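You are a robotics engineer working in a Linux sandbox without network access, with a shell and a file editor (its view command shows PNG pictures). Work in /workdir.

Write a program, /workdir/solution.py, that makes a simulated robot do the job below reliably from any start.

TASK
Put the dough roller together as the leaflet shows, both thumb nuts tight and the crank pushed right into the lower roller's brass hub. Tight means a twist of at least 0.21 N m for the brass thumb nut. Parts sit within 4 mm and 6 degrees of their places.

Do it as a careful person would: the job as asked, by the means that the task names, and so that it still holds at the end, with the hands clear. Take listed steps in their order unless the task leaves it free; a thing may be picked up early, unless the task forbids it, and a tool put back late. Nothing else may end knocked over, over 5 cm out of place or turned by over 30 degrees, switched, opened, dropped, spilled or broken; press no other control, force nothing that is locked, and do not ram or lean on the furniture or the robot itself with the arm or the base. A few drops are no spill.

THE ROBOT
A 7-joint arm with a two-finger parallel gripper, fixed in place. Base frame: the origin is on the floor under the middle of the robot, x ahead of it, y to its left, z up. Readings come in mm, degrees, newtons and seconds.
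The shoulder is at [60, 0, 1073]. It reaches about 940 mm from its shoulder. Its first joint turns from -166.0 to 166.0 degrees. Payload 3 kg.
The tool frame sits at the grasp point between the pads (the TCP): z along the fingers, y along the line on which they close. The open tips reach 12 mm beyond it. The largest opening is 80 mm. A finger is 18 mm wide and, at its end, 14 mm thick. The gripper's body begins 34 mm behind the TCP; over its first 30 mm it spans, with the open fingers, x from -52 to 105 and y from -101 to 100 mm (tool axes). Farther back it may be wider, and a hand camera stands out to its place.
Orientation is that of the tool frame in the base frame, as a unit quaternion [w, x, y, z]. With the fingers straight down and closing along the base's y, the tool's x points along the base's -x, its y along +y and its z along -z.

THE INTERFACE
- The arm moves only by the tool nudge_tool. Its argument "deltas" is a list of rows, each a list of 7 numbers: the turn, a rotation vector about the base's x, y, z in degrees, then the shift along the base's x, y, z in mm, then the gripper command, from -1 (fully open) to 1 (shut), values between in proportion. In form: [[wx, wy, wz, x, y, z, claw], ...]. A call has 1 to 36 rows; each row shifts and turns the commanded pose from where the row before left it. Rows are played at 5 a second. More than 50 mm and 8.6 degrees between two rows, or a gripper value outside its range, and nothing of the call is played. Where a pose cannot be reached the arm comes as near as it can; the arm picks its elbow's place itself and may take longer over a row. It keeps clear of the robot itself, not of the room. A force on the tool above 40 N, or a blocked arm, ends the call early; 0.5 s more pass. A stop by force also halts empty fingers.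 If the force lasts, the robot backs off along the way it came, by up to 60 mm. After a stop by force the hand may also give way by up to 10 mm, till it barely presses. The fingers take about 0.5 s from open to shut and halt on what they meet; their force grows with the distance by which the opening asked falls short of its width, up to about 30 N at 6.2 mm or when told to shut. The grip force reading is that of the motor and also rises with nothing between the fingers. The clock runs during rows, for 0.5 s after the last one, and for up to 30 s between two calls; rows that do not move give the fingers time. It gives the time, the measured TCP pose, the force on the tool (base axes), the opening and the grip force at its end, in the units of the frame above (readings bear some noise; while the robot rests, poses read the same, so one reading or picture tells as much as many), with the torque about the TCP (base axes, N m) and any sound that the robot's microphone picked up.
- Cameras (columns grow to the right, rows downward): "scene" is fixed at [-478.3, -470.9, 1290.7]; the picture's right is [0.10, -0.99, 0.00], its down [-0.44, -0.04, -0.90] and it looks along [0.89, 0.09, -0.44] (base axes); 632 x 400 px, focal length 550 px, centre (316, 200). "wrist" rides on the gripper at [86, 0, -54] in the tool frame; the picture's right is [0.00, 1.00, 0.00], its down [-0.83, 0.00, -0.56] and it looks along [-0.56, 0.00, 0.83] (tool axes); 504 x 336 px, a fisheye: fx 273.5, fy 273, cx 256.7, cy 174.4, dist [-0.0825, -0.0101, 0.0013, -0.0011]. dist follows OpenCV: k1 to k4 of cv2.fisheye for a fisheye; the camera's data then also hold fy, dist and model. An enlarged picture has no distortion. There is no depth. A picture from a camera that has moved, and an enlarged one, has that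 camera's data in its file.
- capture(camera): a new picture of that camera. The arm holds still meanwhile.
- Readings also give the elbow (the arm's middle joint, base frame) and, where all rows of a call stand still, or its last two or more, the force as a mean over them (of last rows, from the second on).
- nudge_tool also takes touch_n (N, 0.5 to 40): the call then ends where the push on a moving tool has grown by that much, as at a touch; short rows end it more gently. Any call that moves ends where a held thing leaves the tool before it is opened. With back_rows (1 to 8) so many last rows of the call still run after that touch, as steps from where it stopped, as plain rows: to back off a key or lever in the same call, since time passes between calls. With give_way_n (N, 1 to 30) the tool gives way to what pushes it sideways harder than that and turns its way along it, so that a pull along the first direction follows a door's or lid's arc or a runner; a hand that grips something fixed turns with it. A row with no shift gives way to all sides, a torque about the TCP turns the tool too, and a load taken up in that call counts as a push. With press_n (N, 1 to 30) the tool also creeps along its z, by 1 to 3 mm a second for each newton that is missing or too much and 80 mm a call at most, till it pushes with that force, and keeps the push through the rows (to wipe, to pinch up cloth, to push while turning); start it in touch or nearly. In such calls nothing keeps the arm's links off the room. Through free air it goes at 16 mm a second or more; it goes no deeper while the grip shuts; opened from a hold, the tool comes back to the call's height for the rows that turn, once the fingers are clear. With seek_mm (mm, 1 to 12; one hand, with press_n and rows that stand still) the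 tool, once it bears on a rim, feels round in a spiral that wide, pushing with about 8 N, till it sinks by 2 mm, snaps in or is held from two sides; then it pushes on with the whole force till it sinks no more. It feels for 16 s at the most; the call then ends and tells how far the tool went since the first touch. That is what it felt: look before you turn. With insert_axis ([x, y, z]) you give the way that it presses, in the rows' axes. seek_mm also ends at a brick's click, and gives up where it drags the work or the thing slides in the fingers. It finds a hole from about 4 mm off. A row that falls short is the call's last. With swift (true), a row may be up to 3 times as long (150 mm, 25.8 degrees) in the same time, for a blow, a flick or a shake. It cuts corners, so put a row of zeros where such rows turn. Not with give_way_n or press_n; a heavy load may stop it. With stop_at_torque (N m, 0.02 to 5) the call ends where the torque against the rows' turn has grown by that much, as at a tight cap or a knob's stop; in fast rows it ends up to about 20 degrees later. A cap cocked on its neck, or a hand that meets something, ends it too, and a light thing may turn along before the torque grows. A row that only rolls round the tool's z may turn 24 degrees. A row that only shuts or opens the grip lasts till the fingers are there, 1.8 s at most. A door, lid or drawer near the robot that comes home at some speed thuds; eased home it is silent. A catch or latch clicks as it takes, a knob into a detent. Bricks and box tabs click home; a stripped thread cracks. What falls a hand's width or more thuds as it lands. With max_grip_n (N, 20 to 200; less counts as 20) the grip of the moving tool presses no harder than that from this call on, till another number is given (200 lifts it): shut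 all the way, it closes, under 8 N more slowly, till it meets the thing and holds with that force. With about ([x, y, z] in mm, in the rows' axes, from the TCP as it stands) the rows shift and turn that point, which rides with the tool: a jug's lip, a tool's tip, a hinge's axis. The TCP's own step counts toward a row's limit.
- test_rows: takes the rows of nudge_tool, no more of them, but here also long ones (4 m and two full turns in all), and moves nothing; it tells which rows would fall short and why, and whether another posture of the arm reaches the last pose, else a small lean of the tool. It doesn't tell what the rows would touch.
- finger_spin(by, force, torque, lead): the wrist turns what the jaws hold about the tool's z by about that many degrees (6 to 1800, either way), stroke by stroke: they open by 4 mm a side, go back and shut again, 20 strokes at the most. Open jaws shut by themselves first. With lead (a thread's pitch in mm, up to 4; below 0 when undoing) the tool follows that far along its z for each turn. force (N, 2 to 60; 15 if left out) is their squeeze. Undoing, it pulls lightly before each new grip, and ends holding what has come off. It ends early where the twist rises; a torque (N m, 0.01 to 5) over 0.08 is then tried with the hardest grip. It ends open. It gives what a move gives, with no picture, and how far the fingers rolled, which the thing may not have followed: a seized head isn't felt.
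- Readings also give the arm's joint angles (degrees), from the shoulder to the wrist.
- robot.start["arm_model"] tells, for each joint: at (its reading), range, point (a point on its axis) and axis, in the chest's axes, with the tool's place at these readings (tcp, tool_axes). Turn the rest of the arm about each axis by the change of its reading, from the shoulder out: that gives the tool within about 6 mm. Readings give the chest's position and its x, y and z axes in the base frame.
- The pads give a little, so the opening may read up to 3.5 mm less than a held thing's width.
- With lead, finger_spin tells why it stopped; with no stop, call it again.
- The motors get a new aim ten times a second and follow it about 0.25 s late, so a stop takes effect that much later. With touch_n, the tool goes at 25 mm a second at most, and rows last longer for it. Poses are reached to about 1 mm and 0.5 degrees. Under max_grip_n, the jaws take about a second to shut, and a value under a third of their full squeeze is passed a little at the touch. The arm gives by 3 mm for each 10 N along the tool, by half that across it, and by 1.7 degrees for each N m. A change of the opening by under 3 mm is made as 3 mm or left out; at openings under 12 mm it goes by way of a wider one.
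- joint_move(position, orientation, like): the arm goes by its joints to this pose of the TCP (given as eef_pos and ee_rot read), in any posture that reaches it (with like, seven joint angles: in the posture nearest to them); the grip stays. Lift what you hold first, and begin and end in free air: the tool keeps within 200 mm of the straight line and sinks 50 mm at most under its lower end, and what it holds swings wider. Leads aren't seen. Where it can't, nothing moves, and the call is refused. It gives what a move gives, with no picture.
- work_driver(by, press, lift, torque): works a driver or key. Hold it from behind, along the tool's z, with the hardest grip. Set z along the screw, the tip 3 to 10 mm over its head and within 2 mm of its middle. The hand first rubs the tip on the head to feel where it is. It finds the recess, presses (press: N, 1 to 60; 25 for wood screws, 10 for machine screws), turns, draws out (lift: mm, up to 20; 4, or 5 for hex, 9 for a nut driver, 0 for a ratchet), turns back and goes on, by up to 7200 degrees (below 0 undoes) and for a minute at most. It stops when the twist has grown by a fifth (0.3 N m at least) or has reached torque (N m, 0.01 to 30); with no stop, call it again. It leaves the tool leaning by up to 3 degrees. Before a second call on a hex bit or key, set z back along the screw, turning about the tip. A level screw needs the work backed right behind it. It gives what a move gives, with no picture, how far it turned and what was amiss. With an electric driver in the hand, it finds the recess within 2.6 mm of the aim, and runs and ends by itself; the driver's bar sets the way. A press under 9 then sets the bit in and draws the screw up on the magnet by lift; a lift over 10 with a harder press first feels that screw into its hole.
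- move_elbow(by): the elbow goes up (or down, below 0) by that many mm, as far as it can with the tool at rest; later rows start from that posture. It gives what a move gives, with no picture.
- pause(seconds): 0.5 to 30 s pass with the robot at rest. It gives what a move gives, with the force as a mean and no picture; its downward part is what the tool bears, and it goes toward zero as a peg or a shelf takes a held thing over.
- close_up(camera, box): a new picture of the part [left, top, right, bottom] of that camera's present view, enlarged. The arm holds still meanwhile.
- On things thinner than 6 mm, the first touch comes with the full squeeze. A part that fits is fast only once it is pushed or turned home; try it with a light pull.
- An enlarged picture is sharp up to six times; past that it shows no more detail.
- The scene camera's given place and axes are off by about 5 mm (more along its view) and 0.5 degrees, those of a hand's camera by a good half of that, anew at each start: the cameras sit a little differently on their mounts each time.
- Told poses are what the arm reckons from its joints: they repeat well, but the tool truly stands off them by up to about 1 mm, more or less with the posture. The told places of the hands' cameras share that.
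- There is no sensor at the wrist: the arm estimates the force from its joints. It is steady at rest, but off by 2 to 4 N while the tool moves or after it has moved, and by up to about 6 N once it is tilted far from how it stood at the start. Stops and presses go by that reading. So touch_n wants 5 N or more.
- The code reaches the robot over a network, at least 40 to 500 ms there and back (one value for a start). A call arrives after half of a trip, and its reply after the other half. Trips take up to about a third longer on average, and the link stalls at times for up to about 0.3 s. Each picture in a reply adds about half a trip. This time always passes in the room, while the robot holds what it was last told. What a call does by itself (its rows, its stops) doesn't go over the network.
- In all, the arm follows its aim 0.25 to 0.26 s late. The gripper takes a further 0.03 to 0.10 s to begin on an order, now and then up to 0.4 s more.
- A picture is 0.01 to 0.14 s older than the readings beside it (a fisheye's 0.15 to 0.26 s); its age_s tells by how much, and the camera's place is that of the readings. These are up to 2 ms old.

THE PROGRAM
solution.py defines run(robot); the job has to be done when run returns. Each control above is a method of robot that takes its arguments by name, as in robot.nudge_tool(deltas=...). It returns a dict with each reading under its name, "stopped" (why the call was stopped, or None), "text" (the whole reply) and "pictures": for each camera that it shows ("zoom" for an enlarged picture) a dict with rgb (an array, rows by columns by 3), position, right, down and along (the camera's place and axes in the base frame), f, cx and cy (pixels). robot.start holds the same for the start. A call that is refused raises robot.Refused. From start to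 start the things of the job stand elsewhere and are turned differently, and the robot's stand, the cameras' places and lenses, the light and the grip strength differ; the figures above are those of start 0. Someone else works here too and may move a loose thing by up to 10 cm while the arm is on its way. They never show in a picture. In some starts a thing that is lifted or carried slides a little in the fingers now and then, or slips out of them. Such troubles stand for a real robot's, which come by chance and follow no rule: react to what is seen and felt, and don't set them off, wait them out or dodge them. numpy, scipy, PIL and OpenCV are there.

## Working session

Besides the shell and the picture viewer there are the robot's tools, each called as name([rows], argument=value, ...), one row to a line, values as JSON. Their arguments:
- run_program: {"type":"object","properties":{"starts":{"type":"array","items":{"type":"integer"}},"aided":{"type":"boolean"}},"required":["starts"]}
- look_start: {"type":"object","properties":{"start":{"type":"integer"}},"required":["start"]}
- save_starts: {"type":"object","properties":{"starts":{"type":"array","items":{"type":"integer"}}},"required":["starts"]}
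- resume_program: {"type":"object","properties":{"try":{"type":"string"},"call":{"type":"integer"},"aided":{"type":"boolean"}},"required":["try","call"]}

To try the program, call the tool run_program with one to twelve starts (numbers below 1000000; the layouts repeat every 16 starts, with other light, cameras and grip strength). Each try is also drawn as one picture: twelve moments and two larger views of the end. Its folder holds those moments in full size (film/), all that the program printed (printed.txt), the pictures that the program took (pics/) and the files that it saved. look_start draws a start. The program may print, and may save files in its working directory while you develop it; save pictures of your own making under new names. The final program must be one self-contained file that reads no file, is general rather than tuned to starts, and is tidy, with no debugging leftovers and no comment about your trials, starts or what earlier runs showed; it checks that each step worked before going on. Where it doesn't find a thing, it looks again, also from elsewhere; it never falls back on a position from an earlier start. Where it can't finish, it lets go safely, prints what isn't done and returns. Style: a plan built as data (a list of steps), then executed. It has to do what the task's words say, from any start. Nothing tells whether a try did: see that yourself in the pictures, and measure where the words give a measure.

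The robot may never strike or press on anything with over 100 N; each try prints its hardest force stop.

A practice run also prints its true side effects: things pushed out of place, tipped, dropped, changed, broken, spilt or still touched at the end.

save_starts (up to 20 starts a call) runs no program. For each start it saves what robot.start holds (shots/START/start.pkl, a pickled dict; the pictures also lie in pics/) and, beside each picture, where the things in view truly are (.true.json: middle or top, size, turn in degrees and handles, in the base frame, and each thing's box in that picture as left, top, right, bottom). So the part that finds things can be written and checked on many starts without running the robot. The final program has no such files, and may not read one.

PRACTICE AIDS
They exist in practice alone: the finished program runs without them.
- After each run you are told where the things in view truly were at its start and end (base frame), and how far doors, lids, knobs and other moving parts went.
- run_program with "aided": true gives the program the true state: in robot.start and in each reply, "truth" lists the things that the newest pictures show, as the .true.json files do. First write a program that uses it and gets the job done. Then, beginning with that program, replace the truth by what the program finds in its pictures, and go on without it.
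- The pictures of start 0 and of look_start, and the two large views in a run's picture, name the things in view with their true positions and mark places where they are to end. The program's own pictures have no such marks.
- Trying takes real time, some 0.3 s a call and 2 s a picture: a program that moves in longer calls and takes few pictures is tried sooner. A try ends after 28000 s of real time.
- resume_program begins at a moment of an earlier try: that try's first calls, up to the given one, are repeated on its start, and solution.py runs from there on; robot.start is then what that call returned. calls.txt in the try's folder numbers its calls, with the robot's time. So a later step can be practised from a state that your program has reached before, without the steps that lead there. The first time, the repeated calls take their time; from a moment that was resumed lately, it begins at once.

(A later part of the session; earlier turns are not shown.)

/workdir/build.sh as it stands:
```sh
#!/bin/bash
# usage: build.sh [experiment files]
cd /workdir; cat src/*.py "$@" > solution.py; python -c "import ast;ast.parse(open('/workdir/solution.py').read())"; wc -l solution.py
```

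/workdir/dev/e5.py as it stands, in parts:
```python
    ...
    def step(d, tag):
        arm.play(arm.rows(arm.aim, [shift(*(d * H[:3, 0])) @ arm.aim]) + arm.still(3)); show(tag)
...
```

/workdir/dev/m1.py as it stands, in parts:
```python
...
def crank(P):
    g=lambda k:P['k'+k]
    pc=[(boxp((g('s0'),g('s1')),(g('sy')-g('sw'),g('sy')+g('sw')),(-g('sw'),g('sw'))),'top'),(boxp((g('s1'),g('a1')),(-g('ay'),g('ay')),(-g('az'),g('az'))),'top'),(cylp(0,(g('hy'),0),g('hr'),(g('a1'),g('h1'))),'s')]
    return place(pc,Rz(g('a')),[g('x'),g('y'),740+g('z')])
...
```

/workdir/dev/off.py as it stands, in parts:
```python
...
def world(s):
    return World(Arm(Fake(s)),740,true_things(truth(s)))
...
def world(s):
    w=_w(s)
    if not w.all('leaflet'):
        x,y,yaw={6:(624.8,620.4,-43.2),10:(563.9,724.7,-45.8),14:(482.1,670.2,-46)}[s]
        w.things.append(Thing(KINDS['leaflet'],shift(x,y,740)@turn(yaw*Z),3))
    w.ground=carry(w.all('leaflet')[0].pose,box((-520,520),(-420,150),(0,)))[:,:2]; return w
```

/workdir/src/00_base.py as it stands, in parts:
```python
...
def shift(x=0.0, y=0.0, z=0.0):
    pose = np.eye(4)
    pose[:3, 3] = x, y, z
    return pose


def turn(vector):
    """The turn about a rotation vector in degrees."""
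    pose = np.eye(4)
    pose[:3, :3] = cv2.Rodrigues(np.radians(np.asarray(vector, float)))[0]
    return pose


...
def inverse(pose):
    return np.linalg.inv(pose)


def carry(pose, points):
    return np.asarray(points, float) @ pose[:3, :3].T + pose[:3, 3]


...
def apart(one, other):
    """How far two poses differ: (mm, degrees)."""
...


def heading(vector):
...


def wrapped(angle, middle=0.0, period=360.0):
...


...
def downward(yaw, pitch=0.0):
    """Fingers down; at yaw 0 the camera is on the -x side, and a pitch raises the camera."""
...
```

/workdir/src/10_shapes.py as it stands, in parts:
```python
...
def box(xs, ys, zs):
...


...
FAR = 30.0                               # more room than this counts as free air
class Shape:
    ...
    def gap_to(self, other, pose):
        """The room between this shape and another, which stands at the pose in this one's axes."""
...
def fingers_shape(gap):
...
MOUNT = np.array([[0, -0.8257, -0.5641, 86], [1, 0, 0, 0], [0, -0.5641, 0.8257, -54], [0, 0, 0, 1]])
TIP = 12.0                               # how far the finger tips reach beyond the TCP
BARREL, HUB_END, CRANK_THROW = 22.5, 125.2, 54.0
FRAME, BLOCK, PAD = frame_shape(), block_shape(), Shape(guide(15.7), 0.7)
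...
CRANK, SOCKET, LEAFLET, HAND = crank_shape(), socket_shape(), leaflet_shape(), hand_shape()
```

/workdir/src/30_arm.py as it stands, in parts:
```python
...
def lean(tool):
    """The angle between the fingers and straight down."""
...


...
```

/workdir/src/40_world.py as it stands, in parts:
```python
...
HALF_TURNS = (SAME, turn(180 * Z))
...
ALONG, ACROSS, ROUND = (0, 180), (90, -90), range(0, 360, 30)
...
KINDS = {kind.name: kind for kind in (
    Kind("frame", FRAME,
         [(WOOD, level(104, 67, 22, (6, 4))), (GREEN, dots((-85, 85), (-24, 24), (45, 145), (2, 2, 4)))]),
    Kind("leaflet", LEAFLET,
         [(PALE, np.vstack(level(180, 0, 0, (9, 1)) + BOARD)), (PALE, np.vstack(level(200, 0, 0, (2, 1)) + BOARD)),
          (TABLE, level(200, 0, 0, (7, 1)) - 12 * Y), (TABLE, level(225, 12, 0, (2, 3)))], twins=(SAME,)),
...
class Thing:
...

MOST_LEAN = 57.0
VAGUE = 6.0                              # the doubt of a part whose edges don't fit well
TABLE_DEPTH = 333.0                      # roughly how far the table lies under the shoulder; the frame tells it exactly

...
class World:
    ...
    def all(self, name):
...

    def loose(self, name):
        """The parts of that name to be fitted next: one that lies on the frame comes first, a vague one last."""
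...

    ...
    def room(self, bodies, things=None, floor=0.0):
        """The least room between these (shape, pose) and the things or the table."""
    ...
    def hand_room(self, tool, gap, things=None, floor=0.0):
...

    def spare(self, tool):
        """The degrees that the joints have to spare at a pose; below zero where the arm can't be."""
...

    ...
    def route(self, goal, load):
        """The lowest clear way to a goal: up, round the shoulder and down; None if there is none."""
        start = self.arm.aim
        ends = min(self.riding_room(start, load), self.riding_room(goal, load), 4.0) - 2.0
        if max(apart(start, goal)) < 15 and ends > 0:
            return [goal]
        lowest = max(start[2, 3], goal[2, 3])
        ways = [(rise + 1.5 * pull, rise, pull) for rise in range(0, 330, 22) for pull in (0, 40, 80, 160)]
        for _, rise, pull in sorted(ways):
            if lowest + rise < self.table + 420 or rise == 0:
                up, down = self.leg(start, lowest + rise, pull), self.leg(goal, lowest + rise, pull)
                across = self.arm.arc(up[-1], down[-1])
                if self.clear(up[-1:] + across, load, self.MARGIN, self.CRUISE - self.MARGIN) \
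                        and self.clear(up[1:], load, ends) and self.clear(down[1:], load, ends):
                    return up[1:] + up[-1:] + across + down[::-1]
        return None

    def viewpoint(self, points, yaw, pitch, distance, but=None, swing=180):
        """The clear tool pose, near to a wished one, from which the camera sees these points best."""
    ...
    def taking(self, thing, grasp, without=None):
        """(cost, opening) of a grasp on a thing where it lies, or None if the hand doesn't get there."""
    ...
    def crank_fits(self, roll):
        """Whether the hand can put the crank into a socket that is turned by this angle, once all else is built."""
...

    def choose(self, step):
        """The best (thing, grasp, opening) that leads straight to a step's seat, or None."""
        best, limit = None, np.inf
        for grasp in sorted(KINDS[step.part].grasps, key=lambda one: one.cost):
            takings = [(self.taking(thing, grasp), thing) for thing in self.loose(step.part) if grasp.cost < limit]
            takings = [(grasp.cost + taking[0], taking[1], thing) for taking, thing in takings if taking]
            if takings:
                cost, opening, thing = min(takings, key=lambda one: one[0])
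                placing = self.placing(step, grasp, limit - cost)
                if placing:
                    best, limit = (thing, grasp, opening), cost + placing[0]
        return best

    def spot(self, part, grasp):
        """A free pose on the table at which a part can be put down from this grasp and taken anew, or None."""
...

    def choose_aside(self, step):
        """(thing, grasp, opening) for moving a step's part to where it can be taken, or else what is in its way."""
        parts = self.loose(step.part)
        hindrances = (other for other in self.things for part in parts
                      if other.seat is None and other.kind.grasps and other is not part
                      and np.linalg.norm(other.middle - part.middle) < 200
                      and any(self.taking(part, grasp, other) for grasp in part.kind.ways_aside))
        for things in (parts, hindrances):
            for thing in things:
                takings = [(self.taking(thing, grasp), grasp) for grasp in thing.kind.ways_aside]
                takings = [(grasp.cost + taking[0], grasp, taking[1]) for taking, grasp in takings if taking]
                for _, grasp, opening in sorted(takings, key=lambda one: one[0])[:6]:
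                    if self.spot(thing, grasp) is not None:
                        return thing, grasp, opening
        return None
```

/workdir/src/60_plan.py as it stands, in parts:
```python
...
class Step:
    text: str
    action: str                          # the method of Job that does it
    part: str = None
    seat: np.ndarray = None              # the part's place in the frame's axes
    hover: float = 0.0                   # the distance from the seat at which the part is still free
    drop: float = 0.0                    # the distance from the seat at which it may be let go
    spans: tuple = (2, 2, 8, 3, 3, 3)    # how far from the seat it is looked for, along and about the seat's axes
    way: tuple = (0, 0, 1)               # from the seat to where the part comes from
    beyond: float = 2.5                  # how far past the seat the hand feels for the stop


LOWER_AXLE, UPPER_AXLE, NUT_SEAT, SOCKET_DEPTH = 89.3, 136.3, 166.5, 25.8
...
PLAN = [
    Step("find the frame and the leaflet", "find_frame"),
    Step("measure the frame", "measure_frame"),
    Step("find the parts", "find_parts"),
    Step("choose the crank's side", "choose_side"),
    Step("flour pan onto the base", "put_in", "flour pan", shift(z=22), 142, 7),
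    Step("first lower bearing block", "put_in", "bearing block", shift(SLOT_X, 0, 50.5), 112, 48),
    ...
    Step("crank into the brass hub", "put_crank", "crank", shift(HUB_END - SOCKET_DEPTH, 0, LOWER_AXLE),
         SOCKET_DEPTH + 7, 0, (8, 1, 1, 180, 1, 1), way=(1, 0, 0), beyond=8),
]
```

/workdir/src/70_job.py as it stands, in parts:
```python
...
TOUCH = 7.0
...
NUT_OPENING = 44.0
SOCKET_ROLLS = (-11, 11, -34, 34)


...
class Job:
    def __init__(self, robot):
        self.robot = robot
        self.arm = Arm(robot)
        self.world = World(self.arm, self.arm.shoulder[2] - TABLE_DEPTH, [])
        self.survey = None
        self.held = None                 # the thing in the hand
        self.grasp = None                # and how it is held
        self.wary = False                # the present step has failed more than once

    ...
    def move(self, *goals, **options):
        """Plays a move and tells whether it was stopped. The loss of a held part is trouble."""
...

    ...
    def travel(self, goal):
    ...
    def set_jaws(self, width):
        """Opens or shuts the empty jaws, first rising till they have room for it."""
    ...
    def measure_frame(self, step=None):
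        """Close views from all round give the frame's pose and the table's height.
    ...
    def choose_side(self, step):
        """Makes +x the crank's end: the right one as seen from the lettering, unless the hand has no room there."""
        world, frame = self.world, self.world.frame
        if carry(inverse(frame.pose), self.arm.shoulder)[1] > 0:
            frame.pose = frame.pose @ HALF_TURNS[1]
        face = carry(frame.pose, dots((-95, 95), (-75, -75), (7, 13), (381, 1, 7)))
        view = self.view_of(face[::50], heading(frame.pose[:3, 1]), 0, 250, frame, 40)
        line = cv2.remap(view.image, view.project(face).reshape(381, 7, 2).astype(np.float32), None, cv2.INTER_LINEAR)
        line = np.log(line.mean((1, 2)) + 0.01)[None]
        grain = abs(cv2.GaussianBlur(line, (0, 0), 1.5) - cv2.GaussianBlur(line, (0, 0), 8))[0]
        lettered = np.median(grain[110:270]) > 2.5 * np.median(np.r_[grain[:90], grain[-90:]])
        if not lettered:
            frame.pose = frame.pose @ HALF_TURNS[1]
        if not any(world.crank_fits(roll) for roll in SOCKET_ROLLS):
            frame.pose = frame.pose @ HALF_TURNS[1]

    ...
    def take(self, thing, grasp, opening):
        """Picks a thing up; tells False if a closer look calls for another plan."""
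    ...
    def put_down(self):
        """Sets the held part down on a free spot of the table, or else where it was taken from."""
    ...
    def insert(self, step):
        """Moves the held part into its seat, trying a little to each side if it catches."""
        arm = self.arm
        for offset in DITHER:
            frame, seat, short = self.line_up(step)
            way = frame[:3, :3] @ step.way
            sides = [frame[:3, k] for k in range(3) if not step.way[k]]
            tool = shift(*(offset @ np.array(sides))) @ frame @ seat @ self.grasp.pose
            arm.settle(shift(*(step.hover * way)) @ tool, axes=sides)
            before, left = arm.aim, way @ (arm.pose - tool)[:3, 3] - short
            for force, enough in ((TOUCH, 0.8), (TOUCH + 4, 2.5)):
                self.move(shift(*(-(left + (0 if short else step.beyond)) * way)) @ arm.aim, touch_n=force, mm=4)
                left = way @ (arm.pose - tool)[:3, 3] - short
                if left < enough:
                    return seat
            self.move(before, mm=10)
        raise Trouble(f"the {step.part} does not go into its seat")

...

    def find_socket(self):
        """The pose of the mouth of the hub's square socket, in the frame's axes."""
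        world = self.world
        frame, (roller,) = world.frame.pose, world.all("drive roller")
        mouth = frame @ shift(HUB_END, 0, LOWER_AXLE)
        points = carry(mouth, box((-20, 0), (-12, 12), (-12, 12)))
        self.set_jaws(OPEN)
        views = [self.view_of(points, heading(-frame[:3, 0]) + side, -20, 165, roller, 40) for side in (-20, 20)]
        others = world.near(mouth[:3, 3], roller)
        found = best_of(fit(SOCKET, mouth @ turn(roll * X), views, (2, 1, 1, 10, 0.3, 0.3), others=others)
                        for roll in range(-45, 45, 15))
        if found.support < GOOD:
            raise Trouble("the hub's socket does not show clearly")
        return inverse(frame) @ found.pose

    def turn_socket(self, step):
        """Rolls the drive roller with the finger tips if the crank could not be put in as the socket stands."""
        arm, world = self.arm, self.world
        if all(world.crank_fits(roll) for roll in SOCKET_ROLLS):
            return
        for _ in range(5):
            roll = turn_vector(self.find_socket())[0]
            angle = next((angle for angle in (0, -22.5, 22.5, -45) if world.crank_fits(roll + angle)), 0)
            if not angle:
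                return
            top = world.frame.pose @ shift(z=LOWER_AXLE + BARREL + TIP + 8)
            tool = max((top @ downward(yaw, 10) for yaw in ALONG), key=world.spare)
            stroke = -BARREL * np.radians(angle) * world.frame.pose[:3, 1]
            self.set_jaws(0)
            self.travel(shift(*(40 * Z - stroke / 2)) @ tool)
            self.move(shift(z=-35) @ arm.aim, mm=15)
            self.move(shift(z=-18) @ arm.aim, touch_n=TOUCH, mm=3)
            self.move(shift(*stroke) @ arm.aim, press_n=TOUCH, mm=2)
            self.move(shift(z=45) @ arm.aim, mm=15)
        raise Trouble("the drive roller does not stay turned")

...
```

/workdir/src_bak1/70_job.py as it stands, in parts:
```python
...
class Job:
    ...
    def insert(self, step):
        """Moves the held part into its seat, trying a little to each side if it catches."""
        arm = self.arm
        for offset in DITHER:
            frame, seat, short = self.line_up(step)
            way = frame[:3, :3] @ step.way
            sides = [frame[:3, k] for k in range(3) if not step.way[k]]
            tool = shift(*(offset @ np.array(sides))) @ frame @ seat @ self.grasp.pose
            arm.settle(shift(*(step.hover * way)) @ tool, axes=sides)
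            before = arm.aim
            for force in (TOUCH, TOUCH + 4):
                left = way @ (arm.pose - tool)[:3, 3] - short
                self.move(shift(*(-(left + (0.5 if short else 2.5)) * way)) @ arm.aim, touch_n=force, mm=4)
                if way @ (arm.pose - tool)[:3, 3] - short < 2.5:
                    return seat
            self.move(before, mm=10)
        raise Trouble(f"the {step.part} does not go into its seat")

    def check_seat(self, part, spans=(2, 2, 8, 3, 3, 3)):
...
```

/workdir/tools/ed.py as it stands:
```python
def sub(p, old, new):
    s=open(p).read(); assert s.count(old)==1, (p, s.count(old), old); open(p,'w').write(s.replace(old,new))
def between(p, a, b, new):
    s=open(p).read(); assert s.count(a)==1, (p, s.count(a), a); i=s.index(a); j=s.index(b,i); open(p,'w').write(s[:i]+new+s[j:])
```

```bash
cd /workdir && ls runs/003_start2/pics runs/004_start2/pics | grep png | tr '\n' ' '; cat runs/004_start2/solution.py | head -40
```

```text
000_scene.png 000_wrist.png 001_zoom.png 002_zoom.png 003_zoom.png 004_zoom.png 005_zoom.png 006_zoom.png 007_zoom.png 008_zoom.png 009_zoom.png 010_zoom.png 000_scene.png 000_wrist.png 003_wrist.png 005_zoom.png 006_scene.png import numpy as np, time, pickle, os
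from scipy.spatial.transform import Rotation as Rot
def Rq(q): return Rot.from_quat([q[1],q[2],q[3],q[0]]).as_matrix()
def Rz(d): return Rot.from_euler('z',d,degrees=True).as_matrix()
def Ry(d): return Rot.from_euler('y',d,degrees=True).as_matrix()
def Rx(d): return Rot.from_euler('x',d,degrees=True).as_matrix()
DOWN=np.diag([-1.,1,-1])
def tool(yaw,pitch=0): return Rz(yaw)@DOWN@Ry(pitch)
CAMP=np.array([86.,0,-54])
class A:
    def __init__(s,robot):
        s.r=robot; s.last=robot.start; s.claw=-1
    @property
    def p(s): return np.array(s.last['eef_pos'],float)
    @property
    def R(s): return Rq(s.last['ee_rot'])
    def go(s,p,R=None,step=40,**kw):
        R=s.R if R is None else R
        d=np.array(p)-s.p; w=Rot.from_matrix(R@s.R.T).as_rotvec(degrees=True)
        n=int(max(1,np.ceil(np.linalg.norm(d)/step),np.ceil(np.linalg.norm(w)/8)))
        rows=[[*(w/n),*(d/n),s.claw]]*n
        while rows:
            t=time.time()
            s.last=s.r.nudge_tool(deltas=[[float(v) for v in r] for r in rows[:36]],**kw); rows=rows[36:]
        print('go',np.round(p,1),'->',s.p,'rot err',np.round(Rot.from_matrix(R@s.R.T).as_rotvec(degrees=True),2),'F',s.last['ft_force'],s.last['stopped'],s.last['joint angles'],list(s.last.get('pictures',{})),round(time.time()-t,2))
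        return s.last
    def grip(s,c,n=1,**kw):
        s.claw=c
        s.last=s.r.nudge_tool(deltas=[[0,0,0,0,0,0,c]]*n,**kw)
        print('grip',c,s.last['finger_gap'],s.last['grip_force'],s.last['ft_force'],s.last['stopped'])
    def fish(s,P):
        R=s.R; c=s.p+R@CAMP
        v=R.T@(np.array(P)-c)
        x=v[1]; y=v@[-.8257,0,-.5641]; z=v@[-.5641,0,.8257]
        th=np.arctan2(np.hypot(x,y),z); k=[-0.0825,-0.0101,0.0013,-0.0011]
        td=th*(1+k[0]*th**2+k[1]*th**4+k[2]*th**6+k[3]*th**8)
        r=max(np.hypot(x,y),1e-9)
        return 256.7+273.5*td*x/r,174.4+273*td*y/r,np.linalg.norm(v)
    def zoom(s,P,size):
        u,v,d=s.fish(P); h=273*size/d/2
```

View /workdir/runs/003_start2/pics/001_zoom.png

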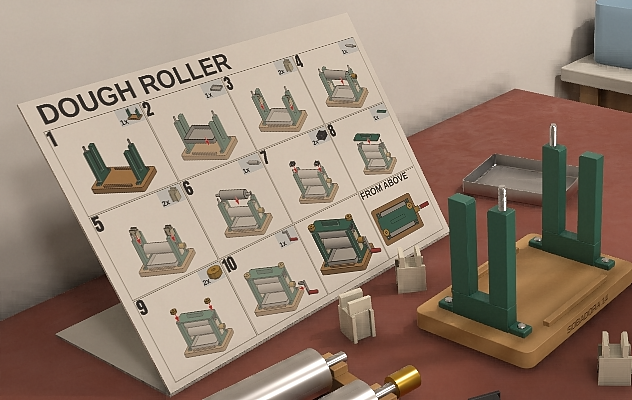

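```bash
cd /workdir && ./build.sh >/dev/null && cat > dev/t_side.py <<'EOF'
from off import *
for s in range(16):
    w=world(s); f=w.frame
    sh=carry(inverse(f.pose),w.arm.shoulder); lf=w.all('leaflet')[0]
    print(s,'frame',f.pose[:3,3],'yaw',round(heading(f.pose[:3,0])),'shoulder in frame',sh[:2],'leaflet foot in frame',carry(inverse(f.pose),lf.pose[:3,3])[:2], round(wrapped(heading(lf.pose[:3,0])-heading(f.pose[:3,0]))), 'fits',''.join('+' if w.crank_fits(r) else '.' for r in range(-45,45,8)),end=' ')
    f.pose=f.pose@turn(180*Z); print('other',''.join('+' if w.crank_fits(r) else '.' for r in range(-45,45,8)))
EOF
cd dev && python t_side.py
```

```text
0 frame [ 481. -386.  740.] yaw -129 shoulder in frame [ -35.1 -570.2] leaflet foot in frame [-61.5 187.1] -1 fits ++++++++++++ other ++++++++++++
1 frame [403. 382. 740.] yaw -31 shoulder in frame [ -97.1 -504.1] leaflet foot in frame [ 39.2 191. ] -21 fits +..+++++++++ other +.++++++++++
2 frame [414. 541. 740.] yaw -45 shoulder in frame [ 132.2 -632.8] leaflet foot in frame [-125.4  184.2] -1 fits +..+++++++++ other .+++++++++..
3 frame [385. 435. 740.] yaw -42 shoulder in frame [  49.7 -540.7] leaflet foot in frame [-104.7  213.4] -13 fits ++++++++++++ other ++++++++++++
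4 frame [396. 528. 740.] yaw -57 shoulder in frame [ 259.8 -569.1] leaflet foot in frame [-55.4 159.9] 13 fits ++++++++++++ other .+++++.+....
5 frame [332. 382. 740.] yaw -44 shoulder in frame [  69.7 -463.7] leaflet foot in frame [ 23.  246.8] 0 fits .+++++++++++ other ++++++++++++
6 frame [459. 430. 740.] yaw 49 shoulder in frame [-586.3   18.9] leaflet foot in frame [252.5  -0.2] -92 fits ..++++++++++ other ++++++++++++
7 frame [348. 360. 740.] yaw -51 shoulder in frame [  98.6 -450.4] leaflet foot in frame [ 62.4 247.1] 12 fits .+++++++++++ other ++++++++++++
8 frame [430. 446. 740.] yaw 136 shoulder in frame [-43.7 577.8] leaflet foot in frame [  45.3 -230.1] -175 fits ++++++++++++ other ++++++++++++
9 frame [646.  84. 740.] yaw -105 shoulder in frame [ 232.7 -544.3] leaflet foot in frame [-74.6 179.4] 17 fits ++++++++++++ other .++++++++++.
10 frame [445. 428. 740.] yaw -137 shoulder in frame [573.5  50.5] leaflet foot in frame [-289.3 -135.9] 91 fits ++++++++++++ other ++++++++++++
11 frame [496. 473. 740.] yaw 40 shoulder in frame [-638.   -81.9] leaflet foot in frame [167.    2.4] -87 fits ............ other ++++++++++++
12 frame [447. 563. 740.] yaw -52 shoulder in frame [ 205.4 -651.4] leaflet foot in frame [-168.2  155.5] 1 fits +..+++++++++ other .+++++......
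13 frame [522. 522. 740.] yaw -141 shoulder in frame [687.4 114.8] leaflet foot in frame [-144.2  -86.8] 94 fits ++++++++++++ other ............
14 frame [315. 470. 740.] yaw -161 shoulder in frame [394.  361.2] leaflet foot in frame [-223.2 -134.9] 115 fits +.++++++++++ other ++++++++++++
15 frame [502. 109. 740.] yaw -161 shoulder in frame [453.4 -40.7] leaflet foot in frame [-188.6  210.5] 66 fits .+++++...... other +.++++++++++
```

```bash
cd /workdir && cat > dev/t_side2.py <<'EOF'
from off import *
w=world(11); f=w.frame; P=f.pose.copy()
for dx,dyaw in [(0,0),(-10,0),(-20,0),(-30,0),(-40,0),(0,20),(0,-20),(-30,15),(-30,-15)]:
    f.pose=P@shift(dx)@turn(dyaw*Z)
    print(dx,dyaw,''.join('+' if w.crank_fits(r) else '.' for r in range(-45,45,8)))
f.pose=P
for t in w.things: print(t.kind.name, carry(inverse(P),t.middle), 'gap %.0f'%FRAME.gap_to(t.shape,inverse(P)@t.pose), 'after %.0f'%FRAME.gap_to(t.shape,inverse(P@shift(-40))@t.pose))
lf=w.all('leaflet'); step=PLAN[-1]
built=[f]+[Thing(KINDS[s.part],P@s.seat,.3,s.seat) for s in PLAN[:-1] if s.part]
w.things=built+lf
for roll in range(-180,181,15):
    best=[]
    for g in KINDS['crank'].grasps:
        tool=P@step.seat@turn(roll*X)@g.pose; hov=shift(*(step.hover*P[:3,0]))@tool
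        if lean(tool)>60: continue
        r=(w.room([(HAND,tool)],built),min(w.hand_room(t,g.width+7,lf) for t in (tool,hov)),w.room([(CRANK,hov@inverse(g.pose))],lf),min(w.spare(tool),w.spare(hov)))
        best.append((min(r),r,round(lean(tool)),g.width))
    if best: b=max(best); print(roll,np.array(b[1]),b[2:])
EOF
cd dev && python t_side2.py
```

```text
0 0 ............
-10 0 ............
-20 0 ....+.......
-30 0 .+++++......
-40 0 .+++++......
0 20 ...++.......
0 -20 ............
-30 15 .+++++......
-30 -15 +...++.....+
frame [ 0.   0.  90.7] gap -0 after -10
flour pan [  61.  -331.8   10. ] gap 30 after 30
bearing block [ 28.1 140.9  23.2] gap 30 after 30
bearing block [-131.2  185.8   23.2] gap 30 after 30
bearing block [-167.5   -8.3   23.2] gap 30 after 1
bearing block [-219.5  374.7   23.2] gap 30 after 30
pressure pad [-222.4   67.8    7.9] gap 30 after 30
pressure pad [-226.   270.5    7.9] gap 30 after 30
drive roller [-36.4 286.3  27.7] gap 30 after 30
plain roller [ 38.7 287.3  27.7] gap 30 after 30
bridge plate [-102.1 -211.9   11.7] gap 30 after 30
crank [-203.1 -116.5    8. ] gap 30 after 30
thumb nut [-217.1 -219.9    8.4] gap 30 after 30
thumb nut [ -77.1 -343.9    8.4] gap 30 after 30
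cradle [  1.3 294.   15.5] gap 30 after 30
leaflet [263.4   7.4 132.5] gap 30 after 30
-180 [-0.5 13.1 -4.5 23.1] (16, 15.0)
-165 [  4.2   5.8 -11.1  20.7] (22, 15.0)
-150 [  7.   -3.3 -17.4  17.8] (34, 15.0)
-135 [  4.5 -15.7 -23.    1.8] (46, 15.0)
-120 [-23.9 -43.7 -27.6  -4.1] (18, 4.2)
-105 [-17.7 -49.5 -30.7 -13.8] (33, 4.2)
-90 [-14.1 -55.2 -31.5  -1. ] (48, 4.2)
-75 [-17.7 -53.8 -32.   -1. ] (33, 4.2)
-60 [-25.3 -42.5 -30.1  -1. ] (60, 15.0)
-45 [  3.2 -23.1 -26.6  -1. ] (47, 15.0)
-30 [ -1.6 -10.8 -21.8 -10.6] (34, 15.0)
-15 [ -2.1  -1.2 -15.9   8.7] (22, 15.0)
0 [-5.2  8.2 -9.5 16.9] (16, 15.0)
15 [-6.3 14.  -2.9 20.8] (22, 15.0)
30 [-3.8  6.   3.4 -1. ] (30, 15.0)
45 [-0.8 -0.5  9.1 -1. ] (46, 15.0)
60 [-8.1 -1.1 13.6 -1. ] (60, 15.0)
75 [-24.5 -25.8  16.7  -1.8] (33, 4.2)
90 [-13.9 -30.   18.2  -1. ] (48, 4.2)
105 [-27.2 -28.8  18.1  -1. ] (33, 4.2)
120 [-27.8 -27.6  16.1  -1. ] (28, 4.2)
135 [-4.9 -1.8 12.6 -1. ] (45, 15.0)
150 [ 1.5 -0.6  7.8 -1. ] (31, 15.0)
165 [-2.  -2.4  2.  -1. ] (17, 15.0)
180 [-0.5 13.1 -4.5 23.1] (16, 15.0)
```

View /workdir/runs/031_start107/film.png

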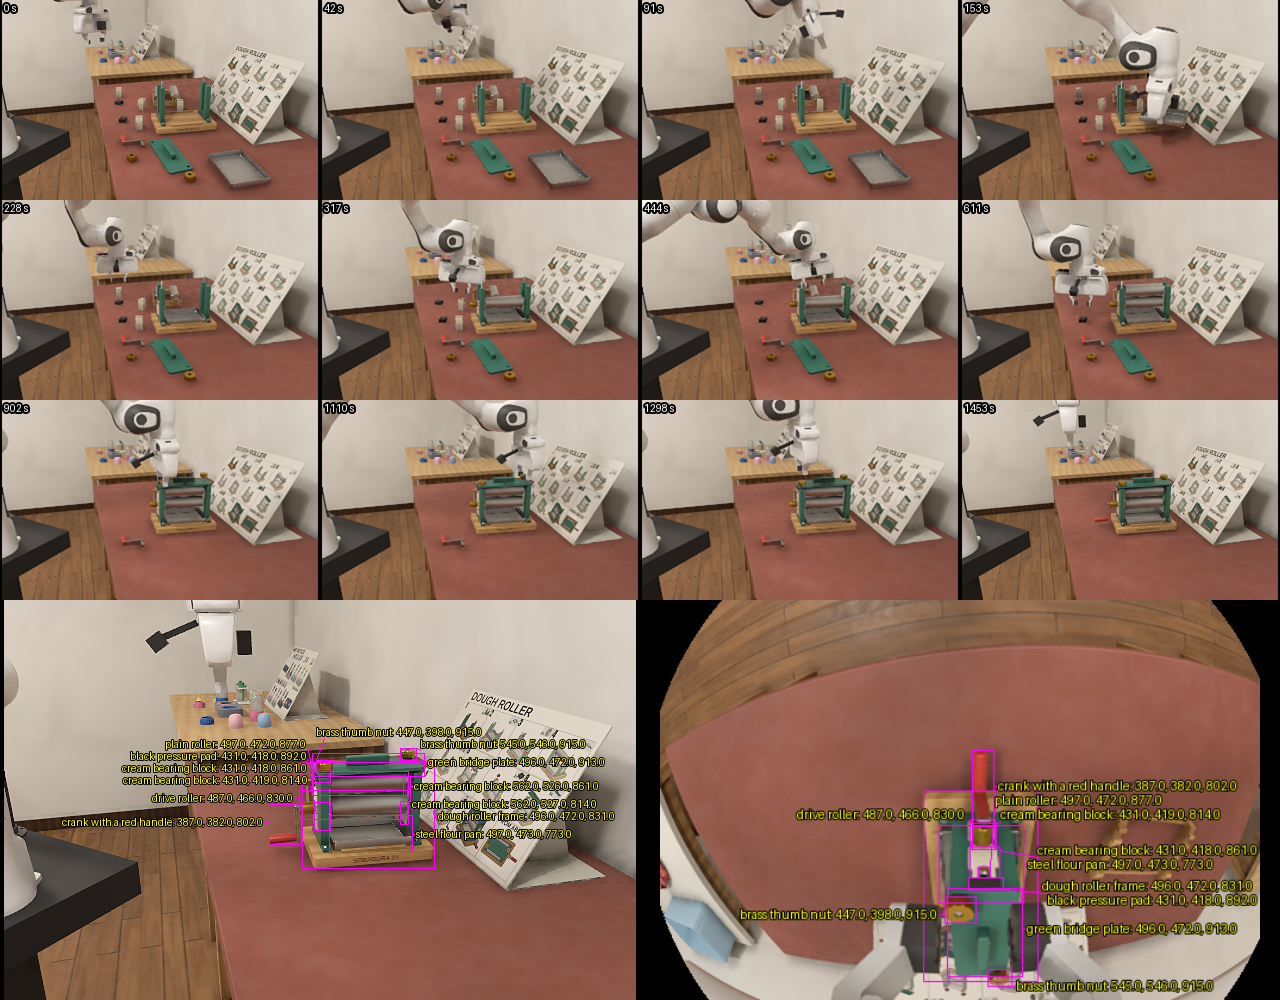

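```bash
cd /workdir && cat > /tmp/edit2.py <<'EOF'
from ed import *
p = 'src/70_job.py'
sub(p, '''        """Makes +x the crank's end: the right one as seen from the lettering, unless the hand has no room there."""''',
       '''        """Makes +x the crank's end: the right one as seen from the frame's lettering."""''')
sub(p, '''            frame.pose = frame.pose @ HALF_TURNS[1]
        if not any(world.crank_fits(roll) for roll in SOCKET_ROLLS):
            frame.pose = frame.pose @ HALF_TURNS[1]
''', '''            frame.pose = frame.pose @ HALF_TURNS[1]
''')
sub(p, '''    def find_socket(self):''', '''    def draw_frame(self):
        """Clears the table behind the frame and draws it back by its upright, if that can be done."""
        arm, world, frame = self.arm, self.world, self.world.frame
        goal = frame.pose @ shift(-DRAW)

        def in_way(margin):
            return [thing for thing in world.things
                    if thing is not frame and world.room([(FRAME, goal)], [thing], -FAR) < margin]

        for _ in range(8):
            choice = world.way_aside(thing for thing in in_way(15) if thing.kind.grasps)
            if choice and self.take(*choice):
                self.put_down()
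        tips, stroke = frame.pose @ shift(-60, 0, 34), shift(*((-DRAW - 8) * frame.pose[:3, 0]))
        tools = [tips @ turn(slant * Y) @ downward(yaw) @ shift(z=-TIP) for slant in (18, 26, 34) for yaw in ALONG]
        tools = [tool for tool in tools if world.room([(HAND, shift(*(-8 * frame.pose[:3, 0])) @ tool)]) > 3
                 and min(world.spare(tool), world.spare(shift(z=140) @ tool)) > 4]
        if tools and not in_way(0):
            self.set_jaws(24)
            self.travel(tools[0])
            self.drawn, before = True, arm.pose
            self.move(stroke @ arm.aim, touch_n=28, mm=4)
            frame.pose = frame.pose @ shift(min(0, 8 - apart(before, arm.pose)[0]))
            self.move(shift(*(12 * frame.pose[:3, 0])) @ arm.aim, mm=6)
            self.measure_frame()

    def make_room(self, step):
        """Draws the frame back if the crank's end is short of room; failing that, the other end gets the crank."""
        world = self.world
        if not self.drawn and world.crank_choices() < min(2, world.crank_choices(DRAW)):
            self.draw_frame()
        if not world.crank_choices():
            print("There is no room for the crank on the side that the leaflet shows; it goes to the other one.")
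            world.frame.pose = world.frame.pose @ HALF_TURNS[1]

    def find_socket(self):''')
sub(p, "        if all(world.crank_fits(roll) for roll in SOCKET_ROLLS):\n", "        if world.crank_choices() == len(SOCKET_ROLLS):\n")
sub(p, "SOCKET_ROLLS = (-11, 11, -34, 34)\n", "DRAW = 40.0                              # how far the frame may be drawn back\n")
sub(p, "        self.wary = False  ", "        self.drawn = False               # the frame has been drawn back\n        self.wary = False  ")
sub(p, '''            for force, enough in ((TOUCH, 0.8), (TOUCH + 4, 2.5)):
                self.move(shift(*(-(left + (0 if short else step.beyond)) * way)) @ arm.aim, touch_n=force, mm=4)
                left = way @ (arm.pose - tool)[:3, 3] - short
                if left < enough:
                    return seat
''', '''            for force in (TOUCH, TOUCH + 4):
                self.move(shift(*(-(left + (0 if short else step.beyond)) * way)) @ arm.aim, touch_n=force, mm=4)
                left = way @ (arm.pose - tool)[:3, 3] - short
                if left < 0.8 and not step.firm:
                    break
            if left < 2.5:
                return seat
''')
p = 'src/40_world.py'
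sub(p, "MOST_LEAN = 57.0\n", "MOST_LEAN = 57.0\nSOCKET_ROLLS = (-34, -11, 11, 34)\n")
sub(p, '''    def choose(self, step):''', '''    def crank_choices(self, back=0.0):
        """For how many of the socket's rolls the crank can be put in, with the frame drawn back that far."""
        frame = replace(self.frame, pose=self.frame.pose @ shift(-back))
        world = replace(self, things=[frame if thing is self.frame else thing for thing in self.things])
        return sum(world.crank_fits(roll) for roll in SOCKET_ROLLS)

    def choose(self, step):''')
between(p, '    def choose_aside(self, step):', '        return None\n' if False else '        parts = self.loose(step.part)\n', '''    def way_aside(self, things):
        """(thing, grasp, opening) for the first of these things that can be moved to a free spot, or None."""
        for thing in things:
            takings = [(self.taking(thing, grasp), grasp) for grasp in thing.kind.ways_aside]
            takings = [(grasp.cost + taking[0], grasp, taking[1]) for taking, grasp in takings if taking]
            for _, grasp, opening in sorted(takings, key=lambda one: one[0])[:6]:
                if self.spot(thing, grasp) is not None:
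                    return thing, grasp, opening
        return None

    def choose_aside(self, step):
        """The way to move a step's part to where it can be taken, or else to move what is in its way."""
''')
s = open(p).read(); i = s.index('        for things in (parts, hindrances):')
open(p, 'w').write(s[:i] + '        return self.way_aside(chain(parts, hindrances))\n')
p = 'src/60_plan.py'
sub(p, '''    beyond: float = 2.5 ''', '''    firm: bool = False                   # it gets a second, harder push even where the first one felt the stop
    beyond: float = 2.5 ''')
sub(p, "way=(1, 0, 0), beyond=8)", "way=(1, 0, 0), firm=True, beyond=8)")
sub(p, '''    Step("flour pan onto''', '''    Step("make room for the crank", "make_room"),
    Step("flour pan onto''')
EOF
PYTHONPATH=tools python /tmp/edit2.py && ./build.sh && cat > dev/t_side3.py <<'EOF'
from off import *
for s in range(16):
    w=world(s); t=time.time(); print(s,w.crank_choices(),w.crank_choices(DRAW),'%.1f'%(time.time()-t),end='; ')
w=world(11); f=frame=w.frame; arm=w.arm; print()
goal=f.pose@shift(-DRAW)
near=[t for t in w.things if t is not f and w.room([(FRAME,goal)],[t],-FAR)<15]; print([t.kind.name for t in near])
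th,g,op=w.way_aside(near); th.pose=w.spot(th,g); print(carry(inverse(f.pose),th.middle))
tips=f.pose@shift(-60,0,34); arm.gap=24
for slant in (10,18,26,34):
  for yaw in ALONG:
    tool=tips@turn(slant*Y)@downward(yaw)@shift(z=-TIP); end=shift(*(-8*f.pose[:3,0]))@tool
    r=w.route(tool,None)
    print(slant,yaw,'hand',w.room([(HAND,end)]).round(1),'fingers',[w.room([(fingers_shape(24),t)]).round(1) for t in (tool,end)],'spare',w.spare(tool).round(),w.spare(shift(z=140)@tool).round(),r is not None)
f.pose=goal
mouth=f.pose@shift(HUB_END,0,LOWER_AXLE); pts=carry(mouth,box((-20,0),(-12,12),(-12,12))); arm.gap=80
for side in (-20,20):
    try: t=w.viewpoint(pts,heading(-f.pose[:3,0])+side,-20,165,None,40); print('view',carry(inverse(mouth),(t@MOUNT)[:3,3]), w.route(t,None) is not None)
    except Trouble as e: print(e)
EOF
cd dev && python t_side3.py
```

```text
1904 solution.py
0 4 4 0.4; 1 3 3 1.3; 2 3 3 1.6; 3 4 4 0.4; 4 4 4 0.4; 5 4 4 0.5; 6 4 4 1.1; 7 4 4 0.5; 8 4 4 0.4; 9 4 4 0.4; 10 4 4 1.1; 11 0 2 2.7; 12 3 3 1.7; 13 4 4 1.1; 14 3 4 1.5; 15 2 4 2.1; 
['bearing block']
[-153.  -443.2   23.2]
10 0 hand -4.6 fingers [np.float64(7.5), np.float64(-0.5)] spare 30.0 58.0 True
10 180 hand -4.6 fingers [np.float64(7.5), np.float64(-0.5)] spare 30.0 36.0 True
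18 0 hand 3.7 fingers [np.float64(7.8), np.float64(-0.2)] spare 33.0 62.0 True
18 180 hand -2.8 fingers [np.float64(7.8), np.float64(-0.2)] spare 33.0 35.0 True
26 0 hand 6.2 fingers [np.float64(7.5), np.float64(0.3)] spare 32.0 53.0 True
26 180 hand -2.8 fingers [np.float64(7.5), np.float64(0.3)] spare 32.0 35.0 True
34 0 hand -0.8 fingers [np.float64(6.4), np.float64(1.0)] spare 29.0 43.0 True
34 180 hand -2.8 fingers [np.float64(6.4), np.float64(1.0)] spare 29.0 35.0 True
view [101.1   0.  122. ] True
view [101.1   0.  122. ] True
```

```bash
cd /workdir && ./build.sh dev/trace.py
```

```text
1981 solution.py
```

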